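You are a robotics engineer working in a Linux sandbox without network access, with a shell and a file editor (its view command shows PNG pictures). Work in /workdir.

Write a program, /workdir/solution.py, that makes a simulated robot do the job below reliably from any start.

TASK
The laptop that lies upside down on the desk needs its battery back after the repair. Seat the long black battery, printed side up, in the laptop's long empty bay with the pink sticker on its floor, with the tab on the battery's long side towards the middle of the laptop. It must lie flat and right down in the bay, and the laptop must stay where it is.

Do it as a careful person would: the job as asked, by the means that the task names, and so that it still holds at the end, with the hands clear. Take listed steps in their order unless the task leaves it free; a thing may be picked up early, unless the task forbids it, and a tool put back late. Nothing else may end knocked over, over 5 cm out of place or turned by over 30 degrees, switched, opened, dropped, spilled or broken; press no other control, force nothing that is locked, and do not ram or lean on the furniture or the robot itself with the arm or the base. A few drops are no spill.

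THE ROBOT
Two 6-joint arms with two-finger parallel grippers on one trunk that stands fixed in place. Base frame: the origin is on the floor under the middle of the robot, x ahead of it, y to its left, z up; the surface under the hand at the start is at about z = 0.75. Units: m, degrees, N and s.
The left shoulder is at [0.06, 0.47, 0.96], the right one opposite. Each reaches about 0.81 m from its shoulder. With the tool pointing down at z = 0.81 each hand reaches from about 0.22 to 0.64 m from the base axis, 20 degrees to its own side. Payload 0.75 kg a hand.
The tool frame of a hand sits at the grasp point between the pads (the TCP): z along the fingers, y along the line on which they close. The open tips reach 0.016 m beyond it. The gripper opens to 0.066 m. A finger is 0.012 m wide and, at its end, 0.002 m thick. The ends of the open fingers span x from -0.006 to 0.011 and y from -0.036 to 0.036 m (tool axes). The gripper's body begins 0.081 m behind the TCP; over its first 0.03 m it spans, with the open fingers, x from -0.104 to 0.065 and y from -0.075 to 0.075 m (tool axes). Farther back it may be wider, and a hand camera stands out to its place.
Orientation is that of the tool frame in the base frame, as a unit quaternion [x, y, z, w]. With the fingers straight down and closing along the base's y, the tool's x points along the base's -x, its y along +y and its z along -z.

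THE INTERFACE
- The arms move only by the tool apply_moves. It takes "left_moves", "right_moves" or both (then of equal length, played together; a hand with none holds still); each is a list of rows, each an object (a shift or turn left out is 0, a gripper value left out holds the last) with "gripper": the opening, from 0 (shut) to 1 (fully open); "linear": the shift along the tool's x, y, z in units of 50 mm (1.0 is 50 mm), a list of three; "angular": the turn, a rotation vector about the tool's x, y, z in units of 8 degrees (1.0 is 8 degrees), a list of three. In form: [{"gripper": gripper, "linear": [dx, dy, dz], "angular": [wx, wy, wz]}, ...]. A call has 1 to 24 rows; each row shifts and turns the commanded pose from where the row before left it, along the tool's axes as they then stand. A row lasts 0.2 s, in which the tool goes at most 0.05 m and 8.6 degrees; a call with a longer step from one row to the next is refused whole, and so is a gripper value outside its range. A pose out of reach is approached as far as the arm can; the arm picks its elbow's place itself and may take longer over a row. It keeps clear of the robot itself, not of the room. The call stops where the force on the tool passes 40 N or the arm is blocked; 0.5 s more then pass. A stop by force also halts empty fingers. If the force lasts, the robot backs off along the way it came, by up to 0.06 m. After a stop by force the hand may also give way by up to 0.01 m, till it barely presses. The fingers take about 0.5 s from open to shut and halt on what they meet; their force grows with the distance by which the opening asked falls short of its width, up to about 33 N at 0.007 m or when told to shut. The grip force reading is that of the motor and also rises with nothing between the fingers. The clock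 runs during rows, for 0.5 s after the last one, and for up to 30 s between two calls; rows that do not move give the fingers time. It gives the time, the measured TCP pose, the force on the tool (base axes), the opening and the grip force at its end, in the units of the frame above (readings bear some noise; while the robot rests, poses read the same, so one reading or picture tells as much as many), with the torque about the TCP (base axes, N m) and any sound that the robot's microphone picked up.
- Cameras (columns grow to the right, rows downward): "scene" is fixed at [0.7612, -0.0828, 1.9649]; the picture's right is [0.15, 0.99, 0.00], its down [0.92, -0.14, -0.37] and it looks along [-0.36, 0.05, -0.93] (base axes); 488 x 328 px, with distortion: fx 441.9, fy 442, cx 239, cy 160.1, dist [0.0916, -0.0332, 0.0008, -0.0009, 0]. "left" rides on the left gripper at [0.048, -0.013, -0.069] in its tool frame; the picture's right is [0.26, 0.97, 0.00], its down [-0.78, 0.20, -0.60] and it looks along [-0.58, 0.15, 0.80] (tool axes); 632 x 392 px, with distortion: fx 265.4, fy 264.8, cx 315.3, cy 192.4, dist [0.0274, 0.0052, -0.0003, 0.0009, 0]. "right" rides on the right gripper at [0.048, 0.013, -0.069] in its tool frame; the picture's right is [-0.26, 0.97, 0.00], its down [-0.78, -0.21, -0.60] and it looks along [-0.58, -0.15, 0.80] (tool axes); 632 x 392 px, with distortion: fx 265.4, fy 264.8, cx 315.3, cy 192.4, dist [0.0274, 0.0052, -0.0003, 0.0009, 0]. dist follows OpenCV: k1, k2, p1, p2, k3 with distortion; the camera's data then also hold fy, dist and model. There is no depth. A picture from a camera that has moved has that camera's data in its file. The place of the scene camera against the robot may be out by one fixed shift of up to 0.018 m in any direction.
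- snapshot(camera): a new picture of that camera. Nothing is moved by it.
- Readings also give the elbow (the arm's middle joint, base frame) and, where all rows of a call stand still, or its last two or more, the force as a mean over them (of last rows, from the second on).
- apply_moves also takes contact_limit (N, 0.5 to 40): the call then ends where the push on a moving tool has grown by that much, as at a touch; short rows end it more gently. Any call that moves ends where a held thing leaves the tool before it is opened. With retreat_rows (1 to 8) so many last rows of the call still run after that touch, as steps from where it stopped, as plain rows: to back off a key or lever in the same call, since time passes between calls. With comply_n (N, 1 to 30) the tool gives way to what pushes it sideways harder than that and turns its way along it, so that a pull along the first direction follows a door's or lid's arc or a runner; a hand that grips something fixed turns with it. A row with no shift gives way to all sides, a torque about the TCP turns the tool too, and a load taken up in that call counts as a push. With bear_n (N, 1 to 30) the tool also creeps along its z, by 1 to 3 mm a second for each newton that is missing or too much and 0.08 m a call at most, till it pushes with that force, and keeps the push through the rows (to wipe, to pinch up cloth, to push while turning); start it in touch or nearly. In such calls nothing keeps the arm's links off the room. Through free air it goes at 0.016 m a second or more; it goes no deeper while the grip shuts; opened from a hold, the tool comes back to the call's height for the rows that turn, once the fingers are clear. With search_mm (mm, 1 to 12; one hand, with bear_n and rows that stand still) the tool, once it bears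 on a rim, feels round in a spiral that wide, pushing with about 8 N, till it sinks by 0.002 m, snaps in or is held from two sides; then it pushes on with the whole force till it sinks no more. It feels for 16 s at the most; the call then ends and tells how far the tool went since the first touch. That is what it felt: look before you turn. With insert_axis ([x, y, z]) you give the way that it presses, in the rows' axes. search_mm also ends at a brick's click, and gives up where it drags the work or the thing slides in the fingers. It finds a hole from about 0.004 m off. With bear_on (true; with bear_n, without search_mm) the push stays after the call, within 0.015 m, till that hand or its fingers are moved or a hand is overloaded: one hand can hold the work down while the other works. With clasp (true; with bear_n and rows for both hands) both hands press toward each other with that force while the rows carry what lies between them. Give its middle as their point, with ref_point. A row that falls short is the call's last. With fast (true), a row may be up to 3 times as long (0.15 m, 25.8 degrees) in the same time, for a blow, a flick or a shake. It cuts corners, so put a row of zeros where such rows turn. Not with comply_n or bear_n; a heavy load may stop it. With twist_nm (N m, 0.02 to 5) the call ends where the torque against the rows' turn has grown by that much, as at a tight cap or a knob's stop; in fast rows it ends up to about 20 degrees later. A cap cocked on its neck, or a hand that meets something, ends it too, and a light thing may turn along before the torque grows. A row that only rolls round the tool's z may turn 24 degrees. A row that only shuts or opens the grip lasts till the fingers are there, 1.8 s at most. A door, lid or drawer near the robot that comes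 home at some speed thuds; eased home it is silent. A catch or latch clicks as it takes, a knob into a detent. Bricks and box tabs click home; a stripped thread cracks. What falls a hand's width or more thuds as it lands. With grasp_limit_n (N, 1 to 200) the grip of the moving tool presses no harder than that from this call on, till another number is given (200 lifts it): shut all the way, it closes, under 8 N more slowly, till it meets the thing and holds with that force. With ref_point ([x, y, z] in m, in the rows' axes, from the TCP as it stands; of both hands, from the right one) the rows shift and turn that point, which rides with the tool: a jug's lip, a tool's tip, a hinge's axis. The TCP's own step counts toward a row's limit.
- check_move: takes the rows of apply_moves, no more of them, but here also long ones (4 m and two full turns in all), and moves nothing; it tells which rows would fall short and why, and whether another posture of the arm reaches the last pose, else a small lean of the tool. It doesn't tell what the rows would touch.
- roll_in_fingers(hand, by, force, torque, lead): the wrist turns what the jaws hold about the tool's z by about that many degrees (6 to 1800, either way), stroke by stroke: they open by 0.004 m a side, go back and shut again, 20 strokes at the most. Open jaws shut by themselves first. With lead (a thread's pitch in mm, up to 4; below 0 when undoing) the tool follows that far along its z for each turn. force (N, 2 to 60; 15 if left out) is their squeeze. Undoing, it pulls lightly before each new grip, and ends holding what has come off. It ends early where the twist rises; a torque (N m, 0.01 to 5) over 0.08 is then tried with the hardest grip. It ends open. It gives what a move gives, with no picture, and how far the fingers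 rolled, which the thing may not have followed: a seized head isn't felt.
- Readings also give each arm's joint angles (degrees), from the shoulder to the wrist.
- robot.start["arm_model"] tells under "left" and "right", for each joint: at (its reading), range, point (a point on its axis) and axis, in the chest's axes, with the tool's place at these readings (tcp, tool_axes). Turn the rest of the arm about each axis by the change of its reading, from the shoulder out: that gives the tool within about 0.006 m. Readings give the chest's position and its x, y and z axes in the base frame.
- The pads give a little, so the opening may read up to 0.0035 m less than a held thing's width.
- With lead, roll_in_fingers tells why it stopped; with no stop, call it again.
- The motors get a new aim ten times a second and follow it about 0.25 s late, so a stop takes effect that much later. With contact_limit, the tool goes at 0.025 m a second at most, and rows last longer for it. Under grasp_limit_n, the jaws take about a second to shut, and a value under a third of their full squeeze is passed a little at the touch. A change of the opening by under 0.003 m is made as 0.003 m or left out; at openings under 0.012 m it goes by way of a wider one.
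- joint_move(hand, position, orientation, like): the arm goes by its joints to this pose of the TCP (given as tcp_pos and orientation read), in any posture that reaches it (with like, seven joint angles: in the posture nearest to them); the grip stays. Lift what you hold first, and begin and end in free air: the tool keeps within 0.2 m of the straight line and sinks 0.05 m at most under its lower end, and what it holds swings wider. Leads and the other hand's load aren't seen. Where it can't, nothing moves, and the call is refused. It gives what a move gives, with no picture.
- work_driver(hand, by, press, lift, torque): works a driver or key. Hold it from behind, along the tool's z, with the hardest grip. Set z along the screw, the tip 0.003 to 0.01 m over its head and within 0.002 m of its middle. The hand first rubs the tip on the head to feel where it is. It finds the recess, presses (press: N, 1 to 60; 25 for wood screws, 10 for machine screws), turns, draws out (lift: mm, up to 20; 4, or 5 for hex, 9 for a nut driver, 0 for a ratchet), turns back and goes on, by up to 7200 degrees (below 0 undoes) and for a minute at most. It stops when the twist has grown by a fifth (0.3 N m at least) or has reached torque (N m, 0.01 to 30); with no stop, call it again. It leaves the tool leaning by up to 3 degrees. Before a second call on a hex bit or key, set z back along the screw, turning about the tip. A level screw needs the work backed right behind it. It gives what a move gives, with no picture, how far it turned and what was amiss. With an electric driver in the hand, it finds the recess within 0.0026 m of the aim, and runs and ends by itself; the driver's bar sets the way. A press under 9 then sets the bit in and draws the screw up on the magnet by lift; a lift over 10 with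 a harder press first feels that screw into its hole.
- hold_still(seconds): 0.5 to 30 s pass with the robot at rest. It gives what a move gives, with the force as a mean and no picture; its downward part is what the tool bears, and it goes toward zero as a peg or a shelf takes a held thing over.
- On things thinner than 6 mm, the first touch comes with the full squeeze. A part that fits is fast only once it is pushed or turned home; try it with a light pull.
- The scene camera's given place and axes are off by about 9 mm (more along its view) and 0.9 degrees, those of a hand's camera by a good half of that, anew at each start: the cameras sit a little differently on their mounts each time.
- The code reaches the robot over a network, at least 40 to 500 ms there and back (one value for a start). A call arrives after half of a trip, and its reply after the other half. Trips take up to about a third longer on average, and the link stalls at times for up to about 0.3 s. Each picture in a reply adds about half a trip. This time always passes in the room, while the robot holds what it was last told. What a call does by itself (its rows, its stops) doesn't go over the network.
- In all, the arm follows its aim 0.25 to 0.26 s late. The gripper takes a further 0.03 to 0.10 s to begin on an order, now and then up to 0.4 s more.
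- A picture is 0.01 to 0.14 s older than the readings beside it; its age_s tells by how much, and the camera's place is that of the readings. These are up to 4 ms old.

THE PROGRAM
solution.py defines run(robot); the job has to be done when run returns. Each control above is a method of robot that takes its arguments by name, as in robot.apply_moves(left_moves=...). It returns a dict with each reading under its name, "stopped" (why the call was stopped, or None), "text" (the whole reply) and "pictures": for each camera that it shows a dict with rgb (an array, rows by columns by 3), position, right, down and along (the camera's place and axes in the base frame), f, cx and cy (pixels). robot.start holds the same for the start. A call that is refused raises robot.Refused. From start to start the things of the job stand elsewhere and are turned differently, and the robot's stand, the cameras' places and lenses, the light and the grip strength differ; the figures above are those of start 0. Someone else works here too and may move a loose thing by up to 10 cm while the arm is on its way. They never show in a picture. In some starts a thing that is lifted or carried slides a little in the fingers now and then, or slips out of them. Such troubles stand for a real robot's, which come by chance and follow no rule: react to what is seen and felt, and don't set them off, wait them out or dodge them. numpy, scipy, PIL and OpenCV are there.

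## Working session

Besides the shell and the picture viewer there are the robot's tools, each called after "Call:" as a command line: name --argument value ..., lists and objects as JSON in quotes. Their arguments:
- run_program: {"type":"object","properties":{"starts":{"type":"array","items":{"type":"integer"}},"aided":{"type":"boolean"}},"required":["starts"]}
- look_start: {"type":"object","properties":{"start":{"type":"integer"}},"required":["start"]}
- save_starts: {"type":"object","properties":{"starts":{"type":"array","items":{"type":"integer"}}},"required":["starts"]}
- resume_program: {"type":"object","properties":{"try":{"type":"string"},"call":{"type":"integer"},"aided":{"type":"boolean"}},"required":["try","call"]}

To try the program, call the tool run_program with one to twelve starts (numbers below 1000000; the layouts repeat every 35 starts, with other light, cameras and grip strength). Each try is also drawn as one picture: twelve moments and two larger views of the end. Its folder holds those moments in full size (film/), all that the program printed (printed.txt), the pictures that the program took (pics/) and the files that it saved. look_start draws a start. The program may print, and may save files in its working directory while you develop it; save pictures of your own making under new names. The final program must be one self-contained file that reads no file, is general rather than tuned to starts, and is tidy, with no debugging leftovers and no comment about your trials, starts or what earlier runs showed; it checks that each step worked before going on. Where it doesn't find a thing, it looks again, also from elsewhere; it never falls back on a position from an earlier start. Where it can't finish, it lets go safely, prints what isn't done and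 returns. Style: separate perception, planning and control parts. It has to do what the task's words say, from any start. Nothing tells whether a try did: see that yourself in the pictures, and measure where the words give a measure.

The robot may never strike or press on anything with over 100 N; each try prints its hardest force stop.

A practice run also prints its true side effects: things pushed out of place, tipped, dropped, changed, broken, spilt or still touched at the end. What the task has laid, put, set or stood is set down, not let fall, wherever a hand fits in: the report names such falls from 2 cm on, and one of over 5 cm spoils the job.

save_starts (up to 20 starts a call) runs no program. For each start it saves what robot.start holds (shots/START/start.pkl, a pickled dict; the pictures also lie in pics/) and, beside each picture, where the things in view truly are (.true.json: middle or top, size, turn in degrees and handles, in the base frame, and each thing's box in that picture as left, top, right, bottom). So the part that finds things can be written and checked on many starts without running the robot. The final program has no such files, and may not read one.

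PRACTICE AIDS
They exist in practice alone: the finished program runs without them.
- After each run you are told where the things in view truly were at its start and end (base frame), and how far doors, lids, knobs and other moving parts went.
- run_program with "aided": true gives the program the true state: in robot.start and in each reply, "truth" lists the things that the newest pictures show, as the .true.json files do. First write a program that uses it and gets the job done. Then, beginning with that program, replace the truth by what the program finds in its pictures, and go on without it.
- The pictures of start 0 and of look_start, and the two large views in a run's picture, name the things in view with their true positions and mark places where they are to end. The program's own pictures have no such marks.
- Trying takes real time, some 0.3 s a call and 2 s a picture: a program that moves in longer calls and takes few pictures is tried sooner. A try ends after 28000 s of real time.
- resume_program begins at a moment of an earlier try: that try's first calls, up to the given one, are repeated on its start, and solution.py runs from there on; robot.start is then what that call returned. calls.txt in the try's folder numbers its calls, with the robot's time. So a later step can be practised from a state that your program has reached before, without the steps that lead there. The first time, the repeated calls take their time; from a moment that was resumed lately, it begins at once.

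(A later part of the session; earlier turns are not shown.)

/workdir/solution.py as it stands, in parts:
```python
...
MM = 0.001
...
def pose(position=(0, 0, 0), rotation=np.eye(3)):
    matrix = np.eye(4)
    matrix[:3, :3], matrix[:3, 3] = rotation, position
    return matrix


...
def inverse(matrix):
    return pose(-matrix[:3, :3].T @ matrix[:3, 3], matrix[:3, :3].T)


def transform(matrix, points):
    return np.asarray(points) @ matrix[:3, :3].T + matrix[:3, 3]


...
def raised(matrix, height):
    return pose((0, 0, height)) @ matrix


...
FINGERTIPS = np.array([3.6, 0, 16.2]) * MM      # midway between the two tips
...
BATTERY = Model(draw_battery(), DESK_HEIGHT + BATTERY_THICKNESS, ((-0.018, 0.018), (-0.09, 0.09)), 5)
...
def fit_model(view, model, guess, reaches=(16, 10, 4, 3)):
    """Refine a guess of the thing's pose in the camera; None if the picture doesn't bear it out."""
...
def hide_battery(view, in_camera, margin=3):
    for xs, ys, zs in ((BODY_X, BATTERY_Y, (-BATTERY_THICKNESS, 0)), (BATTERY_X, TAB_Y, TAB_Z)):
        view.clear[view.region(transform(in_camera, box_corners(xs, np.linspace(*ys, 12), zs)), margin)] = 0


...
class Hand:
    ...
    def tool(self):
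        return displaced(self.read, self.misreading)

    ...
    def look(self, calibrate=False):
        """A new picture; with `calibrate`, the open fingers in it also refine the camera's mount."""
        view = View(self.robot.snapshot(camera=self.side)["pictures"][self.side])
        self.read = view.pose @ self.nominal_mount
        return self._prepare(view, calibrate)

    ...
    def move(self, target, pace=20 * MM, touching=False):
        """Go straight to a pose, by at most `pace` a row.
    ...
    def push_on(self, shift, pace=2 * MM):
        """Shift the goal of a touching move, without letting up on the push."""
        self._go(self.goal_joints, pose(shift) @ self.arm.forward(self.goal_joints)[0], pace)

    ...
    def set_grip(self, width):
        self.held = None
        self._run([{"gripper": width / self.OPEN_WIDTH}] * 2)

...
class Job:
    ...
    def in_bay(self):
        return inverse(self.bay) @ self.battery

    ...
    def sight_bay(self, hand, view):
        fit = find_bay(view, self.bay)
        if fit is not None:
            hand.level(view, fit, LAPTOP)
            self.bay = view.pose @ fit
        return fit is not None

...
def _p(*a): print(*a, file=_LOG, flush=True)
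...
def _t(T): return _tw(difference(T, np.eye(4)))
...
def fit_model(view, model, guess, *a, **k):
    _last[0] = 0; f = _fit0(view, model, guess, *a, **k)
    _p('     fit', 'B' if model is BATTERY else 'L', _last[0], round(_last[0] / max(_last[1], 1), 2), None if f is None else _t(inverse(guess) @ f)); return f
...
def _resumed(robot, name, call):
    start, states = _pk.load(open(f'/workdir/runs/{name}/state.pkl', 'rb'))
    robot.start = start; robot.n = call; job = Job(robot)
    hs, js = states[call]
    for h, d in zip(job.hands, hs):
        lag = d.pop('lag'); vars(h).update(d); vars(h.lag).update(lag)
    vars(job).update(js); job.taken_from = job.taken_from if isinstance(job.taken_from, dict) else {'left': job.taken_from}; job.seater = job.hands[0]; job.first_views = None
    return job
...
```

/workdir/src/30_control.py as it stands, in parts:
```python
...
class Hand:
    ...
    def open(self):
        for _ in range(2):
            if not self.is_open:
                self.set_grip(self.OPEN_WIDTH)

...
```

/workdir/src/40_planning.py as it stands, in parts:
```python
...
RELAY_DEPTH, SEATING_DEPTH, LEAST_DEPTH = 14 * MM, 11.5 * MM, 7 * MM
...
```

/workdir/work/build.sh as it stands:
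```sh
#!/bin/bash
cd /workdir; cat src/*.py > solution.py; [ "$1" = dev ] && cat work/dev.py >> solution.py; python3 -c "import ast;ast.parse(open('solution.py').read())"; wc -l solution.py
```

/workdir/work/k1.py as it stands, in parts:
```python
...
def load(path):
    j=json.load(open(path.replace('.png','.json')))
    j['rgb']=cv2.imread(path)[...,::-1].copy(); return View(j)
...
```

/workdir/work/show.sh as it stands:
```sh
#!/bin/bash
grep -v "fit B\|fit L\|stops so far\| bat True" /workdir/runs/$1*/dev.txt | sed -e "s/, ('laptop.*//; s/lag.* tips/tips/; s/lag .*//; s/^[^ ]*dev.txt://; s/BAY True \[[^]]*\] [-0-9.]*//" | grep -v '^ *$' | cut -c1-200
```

View /workdir/work/v.png

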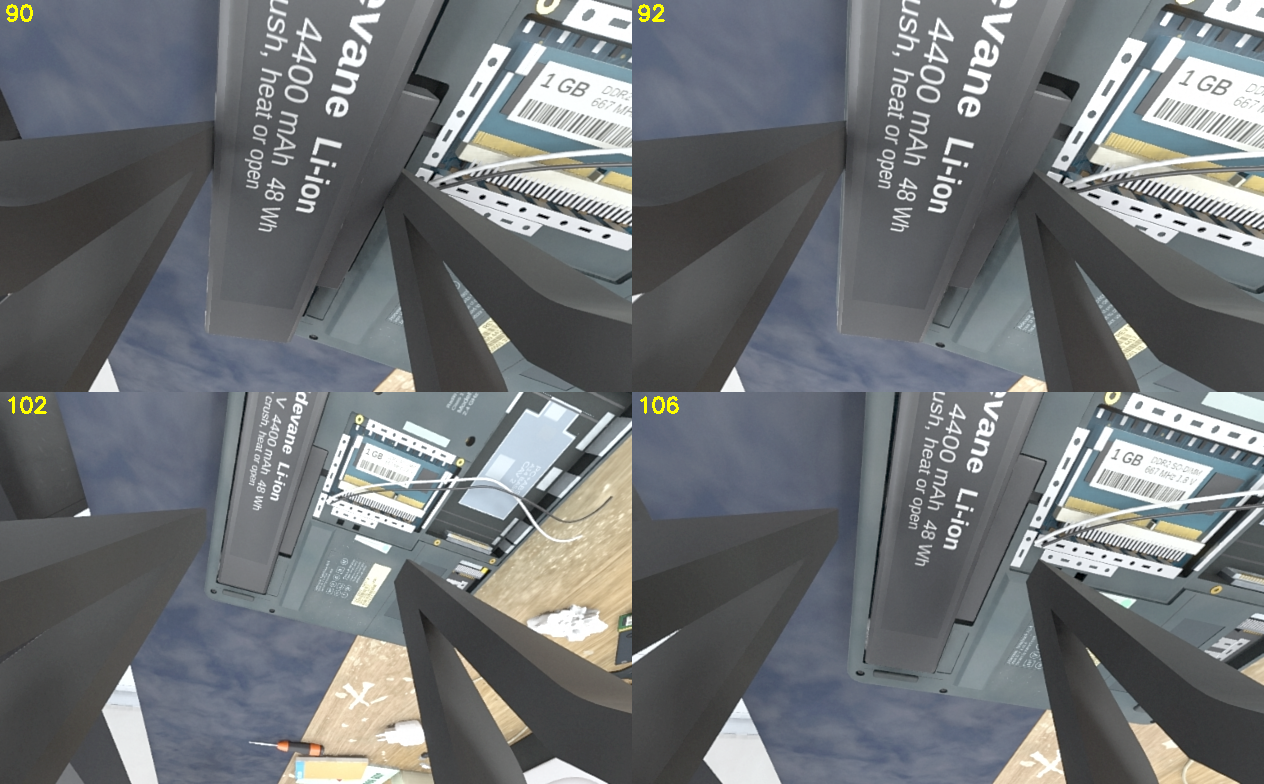

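```bash
cd /workdir; cat > work/exp17.py <<'E'
def experiment(r):
    job=_resumed(r,RUN,CALL); h=job.seater
    def see(tag):
        v=h.look(); f=fit_model(v,BATTERY,inverse(v.pose)@job.battery) 
        if f is not None: job.battery=v.pose@f; hide_battery(v,f)
        job.sight_bay(h,v)
        T=inverse(job.bay)@h.tool
        if f is not None: job.battery=v.pose@f
        _p('SEE',tag,'bat',_t(job.in_bay()),'tips',[transform(T,FINGERTIPS+(0,s*h.opening/2,0))*1e3 for s in (1,-1)],h.opening,h.reading['left_ft_force'])
    job.battery=h.tool@h.held
    see('held')
    h.set_grip(0.066); see('open1')
    h.set_grip(0.066); see('open2')
    h.move(raised(h.tool,0.02),pace=6*MM,touching=True); see('up')
    h.push_on((0,0,0.005)); see('up2')
E
work/build.sh dev; (echo "RUN,CALL='039_start149',91"; cat work/exp17.py) >> solution.py
```

```text
1722 solution.py
```

Call:
resume_program --try "runs/039_start149" --call 91 --aided true

```text
start 149: the program ran to its end; ended at 164 s after 9 calls; force stops 0; side effects: battery latch was changed; picture: runs/040_start149/film.png
truly, at the start (base frame, m): laptop battery middle [0.482, -0.15, 0.759], turned -75.0 degrees; battery bay top [0.38, 0.127, 0.766], turned -90.0 degrees; memory clip on the battery side middle [0.43, 0.17, 0.777], slid to 0.0 (shut 0.0, open 0.004); battery lock slider middle [0.411, 0.225, 0.777], slid to 0.0 (shut 0.0, open 0.006); blue memory module middle [0.465, 0.159, 0.775], turned -90.0 degrees; laptop middle [0.47, 0.167, 0.771], turned -90.0 degrees; laptop lid middle [0.47, 0.167, 0.754], turned to -0.0 degrees (shut 0.0, open 130.0); white antenna wire middle [0.524, 0.162, 0.782]; black antenna wire middle [0.528, 0.165, 0.782]; cross head screwdriver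 middle [0.473, -0.35, 0.758], turned -90.0 degrees; usb charger middle [0.654, -0.238, 0.764], turned 124.0 degrees; white usb plug middle [0.692, -0.213, 0.764], turned 124.0 degrees; brown notebook cover middle [0.586, -0.436, 0.765], turned to -0.0 degrees (shut 0.0, open 180.0); brown notebook middle [0.586, -0.435, 0.761], turned -78.0 degrees
truly, at the end (base frame, m): laptop battery middle [0.384, 0.126, 0.779], turned -90.0 degrees; battery bay top [0.381, 0.127, 0.766], turned -90.0 degrees; memory clip on the battery side middle [0.431, 0.17, 0.777], slid to 0.0 (shut 0.0, open 0.004); blue memory module middle [0.466, 0.159, 0.775], turned -90.0 degrees; laptop lid middle [0.47, 0.167, 0.754], turned to -0.0 degrees (shut 0.0, open 130.0); laptop middle [0.471, 0.167, 0.771], turned -90.0 degrees; white antenna wire middle [0.525, 0.162, 0.782]; black antenna wire middle [0.529, 0.165, 0.782]; cross head screwdriver middle [0.473, -0.35, 0.758], turned -90.0 degrees; crumpled tissue middle [0.717, 0.064, 0.76]; brown notebook cover middle [0.586, -0.436, 0.765], turned to -0.0 degrees (shut 0.0, open 180.0); brown notebook middle [0.586, -0.435, 0.761], turned -78.0 degrees; green notebook cover middle [0.639, -0.486, 0.757], turned to -0.0 degrees (shut 0.0, open 180.0); green notebook middle [0.639, -0.485, 0.753], turned -94.0 degrees; green memory module middle [0.807, 0.098, 0.752], turned -45.0 degrees; hard disk middle [0.818, 0.138, 0.757], turned -99.0 degrees
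truly, parts that move: memory clip on the battery side slides from 0 (shut) to 4 (open) mm: 0 at the start, 0 to 0 on the way, 0 at the end; battery lock slider slides from 0 (shut) to 6 (open) mm: 0 at the start, 0 to 6 on the way, 6 at the end; laptop lid turns from 0 (shut) to 130 (open) degrees: -0 at the start, -0 to -0 on the way, -0 at the end; brown notebook cover turns from 0 (shut) to 180 (open) degrees: -0 at the start, -0 to -0 on the way, -0 at the end; green notebook cover turns from 0 (shut) to 180 (open) degrees: -0 at the start, -0 to -0 on the way, -0 at the end
```

```bash
cd /workdir; work/show.sh 040 | cut -c1-220; grep truth runs/040*/dev.txt | cut -c1-200
```

```text
   truth [('battery', [0.384, 0.126, 0.787], -90.0, 10)
    ENTRY [ 2.7 -1.4 -4.2 -0.   0.4 -0.2] [ 2.   1.5 -4.8 -4.6]
SEE held bat [ 0.3 -1.4 17.  -0.  10.4 -0.2] tips [array([30.6, -0.5, -1.3]), array([-24.3,  -0.5,   8.9])] 0.0558 [-3.2, 2.5, 2.7]
 #93 grip 66 0.0646 0.1
   truth [('battery', [0.384, 0.126, 0.779], -90.0, 9)
SEE open1 bat [-0.5 -0.7  9.  -0.6  9.5 -0.3] tips [array([31.2, -1.7, -1.9]), array([-32.2,  -1.7,  10.3])] 0.0646 [-0.8, -2.5, 8.5]
 #95 grip 66 0.0647 0.1
   truth [('battery', [0.384, 0.126, 0.779], -90.0, 9)
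SEE open2 bat [-0.6 -0.7  9.2 -0.5  9.6 -0.3] tips [array([31.2, -1.7, -1.7]), array([-32.4,  -1.7,  10.6])] 0.0647 [-1.7, -0.8, 8.1]
 #97 l to [383.4 118.4 821.3] miss [ 0.5  0.1 -1.7 -0.2 -0.1 -0.1] F [-2.1, 2.2, -8.6] tips [-0.1 -1.5 22.7]
   truth [('battery', [0.384, 0.126, 0.779], -90.0, 9)
SEE up bat [-0.6 -0.8  8.7 -0.3  9.4 -0.1] tips [array([32.3, -2.5, 16.2]), array([-32.4,  -2.3,  28.5])] 0.0658 [-2.1, 2.2, -8.6]
 #99 push_on [-1.9, 2.6, -9.3] [ 0.2 -2.1 28. ]
   truth [('battery', [0.384, 0.126, 0.779], -90.0, 9)
SEE up2 bat [-0.6 -0.8  8.7 -0.2  9.1 -0.1] tips [array([32.4, -2.8, 21.7]), array([-32.2,  -2.4,  34. ])] 0.0658 [-1.9, 2.6, -9.3]
   truth [('battery', [0.384, 0.126, 0.787], -90.0, 10), ('laptop', [0.47, 0.167, 0.771], -90.0, 0)]
   truth [('battery', [0.384, 0.126, 0.779], -90.0, 9), ('laptop', [0.471, 0.167, 0.771], -90.0, 0)]
   truth [('battery', [0.384, 0.126, 0.779], -90.0, 9), ('laptop', [0.471, 0.167, 0.771], -90.0, 0)]
   truth [('battery', [0.384, 0.126, 0.779], -90.0, 9), ('laptop', [0.471, 0.167, 0.771], -90.0, 0)]
   truth [('battery', [0.384, 0.126, 0.779], -90.0, 9), ('laptop', [0.471, 0.167, 0.771], -90.0, 0)]
```

```bash
cd /workdir
python3 - <<'E'
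import pickle,glob,numpy as np
rows=[]
for f in glob.glob('runs/039_*/state.pkl'):
    st,S=pickle.load(open(f,'rb'))
    seen=set()
    for n,(hs,js) in S.items():
        for h,side in zip(hs,('left','right')):
            r=h['reading']
            if (side,r['time']) in seen: continue
            seen.add((side,r['time']))
            F=r[side+'_ft_force']; rows.append((r[side+'_joint angles'][3],np.linalg.norm(F),np.hypot(F[0],F[1]),h['held'] is not None))
R=np.array(rows)
for a in range(25,110,5):
    m=(R[:,0]>=a)&(R[:,0]<a+5)
    if m.sum(): print(a,m.sum(),np.percentile(R[m,1],[50,90,99]).round(0),np.percentile(R[m,2],[50,90,99]).round(0))
print(st['arm_model']['left']['range'], st['arm_model']['left']['at'])
E
work/show.sh 039_start154 | grep -B3 -A3 INSPECT | sed -n 1,60p | cut -c1-170 | grep -v NOTE
```

```text
 #534 l to [480.6  87.1 872.1] miss [-0.7  6.8 -7.8  0.7  1.1  0.6] F [-20.4, 17.5, -1.8] 
== push_home
 #536 l to [478.2  72.3 825.2] miss [-0.9  1.3 -5.8  0.8  0.8 -0.2] F [-20.5, 20.2, 1.2] tips [-1.1  1.6 22.3]
   INSPECT [-3.2  0.  11.7 -0.3 23.5 -0.1] [  4.7   3.6 -13.2 -14.3]
== push_along
 #538 l to [477.6  72.4 827.2] miss [-0.2 -0.1 -6.3  0.2  0.3 -0.3] F [25.4, -22.4, -3.9] tips [-0.6 -0.1 23.7]
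 #539 l to [477.6  72.4 827.2] miss [-0.4  0.1 -6.   0.1  0.1  0. ] F [18.4, -17.4, -4.4] tips [-0.8  0.1 24. ]
--
 #545 l to [483.5  72.6 805.2] miss [-0.1 -1.1  2.5 -0.2 -0.1 -0.5] F [24.7, -23.2, -4.4] tips [ 5.4 -1.1 10.5]
 #546 l to [483.4  71.5 821.2] miss [-1.2  1.2 -2.7  0.   0.  -0.3] F [0.2, 0.0, -8.8] tips [ 4.3  0.1 21.3]
 #547 l to [478.   72.5 825.2] miss [ 2.3  0.4  4.  -0.5 -0.4 -0.3] F [26.4, -21.8, -2.3] tips [ 2.5  0.3 32. ]
   INSPECT [-3.2 -0.  11.6 -0.1 23.3  0. ] [  4.2   3.8 -13.6 -14. ]
== push_along
 #549 l to [477.6  72.5 827.2] miss [ 0.7  1.1  1.6 -0.1 -0.2  0.2] F [7.8, -6.6, 2.6] tips [ 0.3  1.1 31.6]
 #550 l to [477.6  72.5 803.2] miss [ 2.6 -2.6  9.  -0.6 -1.   0.2] F [5.3, -4.8, 6.4] tips [ 2.4 -2.8 15. ]
--
 #553 l to [483.5  72.6 805.2] miss [-0.2 -1.4  1.8 -0.   0.  -0.1] F [26.4, -24.0, -3.8] tips [ 5.2 -1.4  9.8]
 #554 l to [483.3  71.2 821.2] miss [-0.5  1.5 -1.6  0.1 -0.1 -0. ] F [1.9, -2.1, -8.0] tips [ 4.8  0.2 22.4]
 #555 l to [478.   72.5 825.2] miss [ 3.   0.   3.4 -0.1 -0.4 -0.1] F [26.5, -23.7, -3.0] tips [ 3.1 -0.1 31.4]
   INSPECT [-3.2 -0.3 11.6 -0.1 23.3  0. ] [  4.1   3.9 -13.7 -13.9]
== push_along
 #557 l to [477.8  72.7 827.2] miss [ 1.3  0.2  1.  -0.1 -0.4 -0.2] F [27.0, -22.7, -3.1] tips [ 1.1  0.2 31. ]
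 #558 l to [477.8  72.7 803.2] miss [ 0.1 -1.4  5.9 -0.4 -0.4  0.1] F [5.1, -4.1, 5.4] tips [-0.2 -1.5 11.8]
--
 #562 l to [483.7  72.8 805.2] miss [ 0.1 -0.9  3.  -0.2 -0.1 -0.1] F [25.5, -24.3, -2.5] tips [ 5.7 -1.  11. ]
 #563 l to [483.8  71.9 821.2] miss [-0.5  0.5 -2.4  0.2  0.2  0. ] F [-1.9, 1.2, -8.7] tips [ 5.1 -0.4 21.6]
 #564 l to [478.2  72.7 825.2] miss [ 2.8  0.4  4.1 -0.5 -0.4 -0.1] F [27.1, -22.5, -2.5] tips [ 3.   0.2 32. ]
   INSPECT [-3.2 -0.4 11.6 -0.1 23.3  0. ] [  4.2   3.7 -13.6 -14. ]
== press
 #566 grip 0 0.0 25.7
 #567 l to [475.2  64.1 815.8] miss [-0.9  1.6  1.2  0.2  0.   0.2] F [-22.6, 22.4, 0.0] tips [-4.1 -6.8 19.8]
--
 #579 l to [482.9  59.9 821.3] miss [ 0.5 -0.2  1.3 -0.   0.  -0.1] F [0.8, -0.1, -9.0] tips [  5.5 -13.3  25.3]
 #580 grip 66 0.0659 0.1
 #581 l to [478.2  72.6 825.2] miss [ 1.1 -4.3  4.4 -0.4 -0.9  0. ] F [24.3, -22.3, -4.8] tips [ 1.2 -4.4 32.4]
   INSPECT [-3.2 -0.5 11.6 -0.2 23.3 -0. ] [  4.5   3.6 -13.3 -14.2]
== push_along
 #583 l to [477.9  72.8 827.2] miss [-0.2 -1.2  1.8 -0.  -0.5 -0. ] F [24.1, -22.1, -4.4] tips [-0.5 -1.2 31.8]
 #584 l to [477.9  72.8 803.2] miss [ 0.6  0.1  2.9 -0.2 -0.1 -0.1] F [3.9, -4.7, 5.4] tips [0.2 0.1 8.9]
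--
 #588 l to [483.8  72.9 805.2] miss [-0.8 -0.1 -1.4  0.2  0.1 -0.1] F [27.4, -25.0, -5.1] tips [ 4.7 -0.   6.6]
 #589 l to [483.   72.8 821.2] miss [-0.2  0.9 -1.1 -0.1 -0.2 -0. ] F [6.9, -6.8, -6.6] tips [ 4.6  0.9 22.9]
 #590 l to [478.3  72.8 825.2] miss [ 3.3 -1.2  3.5 -0.2 -0.5  0. ] F [25.6, -21.6, -2.5] tips [ 3.4 -1.3 31.5]
   INSPECT [-3.2 -1.2 11.7 -0.1 23.4 -0. ] [  4.3   4.  -13.5 -13.9]
== push_along
 #592 l to [477.7  72.6 827.2] miss [ 1.7 -0.   0.6  0.1 -0.1 -0.1] F [25.2, -23.0, -3.5] tips [ 1.3 -0.  30.6]
 #593 l to [477.7  72.6 803.2] miss [-1.1 -0.5  3.9  0.1 -0.   0.1] F [4.7, -4.0, 5.6] tips [-1.5 -0.5  9.9]
--
 #597 l to [483.6  72.7 805.2] miss [-0.5 -0.6  1.6  0.1 -0.   0.1] F [27.2, -23.6, -4.3] tips [ 5.  -0.6  9.6]
 #598 l to [483.1  72.1 821.2] miss [-1.4  1.3 -1.5  0.   0.  -0.2] F [-1.9, 1.2, -8.5] tips [ 3.6  0.7 22.5]
 #599 l to [478.1  72.6 825.2] miss [ 2.8 -0.6  3.4 -0.3 -0.4 -0.1] F [26.4, -22.4, -4.3] tips [ 2.9 -0.8 31.3]
   INSPECT [-3.2 -1.4 11.6 -0.2 23.3 -0. ] [  4.4   3.6 -13.4 -14.2]
== push_along
 #601 l to [477.8  72.7 827.2] miss [ 0.5  1.6 -1.8  0.2 -0.1  0.2] F [12.6, -11.1, 2.1] tips [ 0.2  1.6 28.2]
 #602 l to [477.8  72.7 803.2] miss [ 1.5 -1.3  8.9 -0.4 -0.7  0.2] F [6.1, -5.0, 4.9] tips [ 1.3 -1.5 14.9]
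--
 #605 l to [483.7  72.8 805.2] miss [-0.4 -1.6  2.  -0.  -0.3 -0.3] F [24.7, -23.7, -5.1] tips [ 5.2 -1.6 10. ]
 #606 l to [483.3  71.2 821.2] miss [-0.6  1.1 -2.  -0.2 -0.2 -0. ] F [1.6, -1.9, -8.6] tips [ 4.7 -0.6 22. ]
 #607 l to [478.2  72.7 825.2] miss [ 3.6 -0.5  3.7 -0.4 -0.6 -0.3] F [24.2, -21.2, -3.8] tips [ 3.8 -0.7 31.7]
   INSPECT [-3.2 -1.4 11.8 -0.1 23.5  0. ] [  4.5   4.2 -13.5 -13.8]Traceback (most recent call last):
  File "<stdin>", line 6, in <module>
ValueError: too many values to unpack (expected 2)
```

```bash
cd /workdir; sed -n '/#536 /,/#548 /p' runs/039_start154/dev.txt | grep -v "fit \|NOTE" | sed 's/lag.* tips/tips/; s/lag .*//' | cut -c1-150; grep "BAY True" -n runs/039_start154/dev.txt | awk '{print $1,$4,$5,$6,$7}' | tr -d '[]' | awk 'BEGIN{p=0} {if ($2-p>3||p-$2>3) {print; p=$2}}' | head -20
python3 - <<'E'
import pickle,glob,numpy as np
rows=[]
for f in glob.glob('runs/039_*/state.pkl'):
    st,S=pickle.load(open(f,'rb'))
    seen=set()
    for n,v in S.items():
        if n=='spot': continue
        for h,side in zip(v[0],('left','right')):
            r=h['reading']
            if (side,r['time']) in seen: continue
            seen.add((side,r['time']))
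            F=r[side+'_ft_force']; rows.append((r[side+'_joint angles'][3],np.linalg.norm(F),np.hypot(F[0],F[1]),h['held'] is not None))
R=np.array(rows)
for a in range(25,110,5):
    m=(R[:,0]>=a)&(R[:,0]<a+5)
    if m.sum(): print(a,m.sum(),np.percentile(R[m,1],[50,90,99]).round(0),np.percentile(R[m,2],[50,90,99]).round(0))
print(st['arm_model']['left']['range'], st['arm_model']['left']['at'])
E
```

```text
 #536 l to [478.2  72.3 825.2] miss [-0.9  1.3 -5.8  0.8  0.8 -0.2] F [-20.5, 20.2, 1.2] tips [-1.1  1.6 22.3]
   BAY True [477.9  76.1 781. ] 1.2
 #537 bat True [474.7  76.  792.7] 1.2 23.5 misread [-3.9  4.  -2.2] mount [-0.  -1.8  5.7]
   INSPECT [-3.2  0.  11.7 -0.3 23.5 -0.1] [  4.7   3.6 -13.2 -14.3]
== push_along
 #538 l to [477.6  72.4 827.2] miss [-0.2 -0.1 -6.3  0.2  0.3 -0.3] F [25.4, -22.4, -3.9] tips [-0.6 -0.1 23.7]
 #539 l to [477.6  72.4 827.2] miss [-0.4  0.1 -6.   0.1  0.1  0. ] F [18.4, -17.4, -4.4] tips [-0.8  0.1 24. ]
 #540 l to [477.6  72.4 827.2] miss [-0.5  0.1 -5.8  0.1  0.1  0. ] F [19.1, -17.0, -5.0] tips [-0.9  0.1 24.2]
 #541 l to [477.6  72.4 803.2] miss [-1.1  0.5 -4.5  0.7  0.7  0.2] F [-5.6, 5.2, 5.4] tips [-1.7  0.7  1.5]
 #542 l to [477.6  72.4 803.2] miss [-1.3  0.6 -6.6  0.5  0.6  0. ] F [23.9, -21.7, -4.9] tips [-1.8  0.7 -0.6]
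 #543 l to [477.6  72.4 803.2] miss [-1.5  0.8 -8.1  0.5  0.6 -0.1] F [22.7, -20.2, -4.5] tips [-2.   0.9 -2.1]
   STOPPED stopped in row 13 (left hand): the force on the tool passed its limit at 40 N (the readings are from after the stop); the commanded pose is
 #544 l to [492.5  72.8 803.2] miss [-15.2  -0.3 -11.4   1.7   1.8   0.3] F [9.9, -9.1, 2.8] tips [-1.2  0.5 -5.3]
 #545 l to [483.5  72.6 805.2] miss [-0.1 -1.1  2.5 -0.2 -0.1 -0.5] F [24.7, -23.2, -4.4] tips [ 5.4 -1.1 10.5]
 #546 l to [483.4  71.5 821.2] miss [-1.2  1.2 -2.7  0.   0.  -0.3] F [0.2, 0.0, -8.8] tips [ 4.3  0.1 21.3]
 #547 l to [478.   72.5 825.2] miss [ 2.3  0.4  4.  -0.5 -0.4 -0.3] F [26.4, -21.8, -2.3] tips [ 2.5  0.3 32. ]
   BAY True [478.   76.1 781. ] 1.2
 #548 bat True [474.8  76.  792.6] 1.2 23.3 misread [-4.1  4.  -2.3] mount [-0.  -1.8  5.7]
8: 480.8 75.7 781. 
1349: 477.7 76.1 781. 
2101: 472.1 78.2 781. 
2466: 468.9 78.8 781. 
30 4 [ 8. 27. 34.] [ 2. 25. 33.]
35 116 [14. 34. 39.] [11. 34. 38.]
40 475 [18. 35. 39.] [16. 35. 38.]
45 832 [18. 34. 38.] [16. 34. 37.]
50 411 [16. 32. 35.] [13. 32. 34.]
55 106 [22. 29. 31.] [21. 29. 31.]
60 109 [21. 28. 29.] [21. 27. 29.]
65 110 [12. 25. 29.] [10. 24. 27.]
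70 151 [13. 23. 28.] [10. 23. 26.]
75 120 [13. 24. 25.] [ 9. 23. 25.]
80 66 [10. 21. 23.] [ 4. 21. 22.]
85 66 [11. 20. 21.] [ 7. 20. 20.]
90 40 [13. 20. 24.] [ 9. 19. 21.]
95 39 [11. 19. 20.] [ 5. 18. 20.]
100 5 [20. 20. 20.] [19. 20. 20.]
105 2 [ 9. 10. 10.] [5. 7. 7.]
[[-175.0, 175.0], [-104.0, 70.0], [0.0, 0.0], [2.0, 178.0], [-175.0, 175.0], [-105.0, 126.0], [-175.0, 175.0]] [52.52, 19.83, 0.0, 71.26, 0.03, 89.74, 52.39]
```

```bash
cd /workdir; for f in runs/039_*/dev.txt runs/038_*/dev.txt runs/028_*/dev.txt; do grep -v "fit \|truth" $f | grep -B3 -A1 "grip 66" | grep -B4 "== push_home" | grep "held\|ENTRY" | sed 's/.*held/held/; s/.*ENTRY/E/' | tr '\n' ' ' | cut -c1-200; echo; done | grep .; work/show.sh 039_start155 | grep -B9 -A1 SETBACK | cut -c1-150;  work/show.sh 039_start151 | grep -B9 -A1 SETBACK | cut -c1-150
```

```text
held [-0.3 -0.  -1.4 -0.2  0.2  0.2] 0.0558 E [ 0.3  0.7 -6.1 -0.2  0.8  0. ] [ 1.2  0.7 -6.7 -6. ] 
held [ 0.7  0.  -1.7 -0.1 -0.5  0.2] 0.0559 E [ 3.2  1.4 -3.9 -0.3  0.2 -0. ] [ 2.5  1.3 -5.  -3.8] 
held [-0.1  0.  -1.4 -0.3 -0.3 -0. ] 0.0559 E [ 1.   0.1 -6.1 -0.3  0.3 -0.1] [ 0.2  0.  -6.7 -5.8] 
held [-1.5  0.4 -1.  -0.1 -0.3  0.1] 0.0558 E [ 2.6 -1.4 -4.2 -0.1  0.4 -0.2] [ 1.9  1.5 -4.8 -4.5] 
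held [ 1.4  0.4  0.1  0.  -0.3 -0.1] 0.0558 E [ 0.5  1.  -5.3 -0.9  0.4 -0.3] [ 0.9  0.6 -7.2 -3.7] 
held [-0.   0.2  0.1 -0.1  1.3  0.1] 0.0559 E [ 0.5  0.1 -3.8  0.1  0.4 -0.2] [ 0.7  0.1 -4.1 -3.7] 
held [-0.3 -0.  -0.7  0.1 -0.3 -0.1] 0.0558 E [ 2.8 -0.9 -4.3 -0.1 -0.1  0. ] [ 2.1  1.  -4.8 -4.4] 
held [-0.1  0.1 -2.3 -0.4 -0.1 -0.1] 0.0559 E [ 1.8  0.4 -5.8  0.3  0.3  0.6] [ 1.7  0.7 -6.8 -5.5] 
held [ 0.4 -0.1  5.2  0.9 -0.2  0.1] 0.0555 E [ 1.8 -1.2 -6.  -0.  -0.3  0.3] [ 1.4  1.  -6.1 -6.1] 
held [ 0.3  0.1  0.8  0.1 -0.  -0. ] 0.0558 E [ 3.  -0.1 -4.6  0.  -0.1  0.2] [ 2.5  0.  -5.1 -4.9] 
held [-0.8  0.2 -0.6  0.  -0.1 -0.1] 0.0557 E [ 1.6 -0.6 -5.  -0.2  0.2 -0.1] [ 0.7  0.7 -5.8 -4.9] 
== relay
== choose_spot
 #23 r to [379.5   3.1 882.7] miss [ 0.7  1.4 -2.  -0.2 -0.3  0.5] F [-17.6, -27.5, -3.8] 
   BARE True [374.    7.3 768. ]
== pick_up
 #25 r to [ 367.  -176.7  845.2] miss [ 0.8  4.6  1.8  0.3 -0.4 -0.2] F [13.2, 14.7, -3.8] 
 #27 r to [ 370.2 -161.6  815.2] miss [-2.7 -4.  -0.7 -0.1  0.5 -0.3] F [-9.3, -11.7, 3.1] 
 #29 r to [ 372.3 -159.7  815.2] miss [ 0.1 -0.7 -0.2  0.2  0.1 -0.2] F [-11.5, -11.9, 2.3] 
 #30 bat False misread [0.5 0.  1.9] mount [-0.3  5.1 -4.2]
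!! SETBACK the battery went out of sight
== recover
   NOTE stopped in row 3 (right hand): the force on the tool passed its limit at 40 N (the readings are from after the stop); the commanded pose is no
   STOPPED stopped in row 4 (right hand): the force on the tool passed its limit at 40 N (the readings are from after the stop); the commanded pose is
   NOTE stopped in row 4 (right hand): the force on the tool passed its limit at 40 N (the readings are from after the stop); the commanded pose is no
 #27 r to [384.2  -9.5 882.7] miss [ 2.7 -3.4 -4.2 -0.6  0.   0.3] F [-15.5, -23.8, -2.8] 
   BARE True [378.6  -5.3 768. ]
== pick_up
 #29 r to [ 562.2 -119.   841.7] miss [-2.4  1.1 -0.9 -0.   0.8 -0.3] F [-22.4, -17.7, 1.3] 
 #31 r to [ 573.7 -110.3  815.6] miss [-1.   0.3 -0.6  0.  -0.1  0.3] F [-24.4, -18.0, 2.2] 
 #32 bat False misread [0.5 2.3 2.2] mount [-5.4  2.1 -0.3]
!! SETBACK the battery went out of sight
== recover
```

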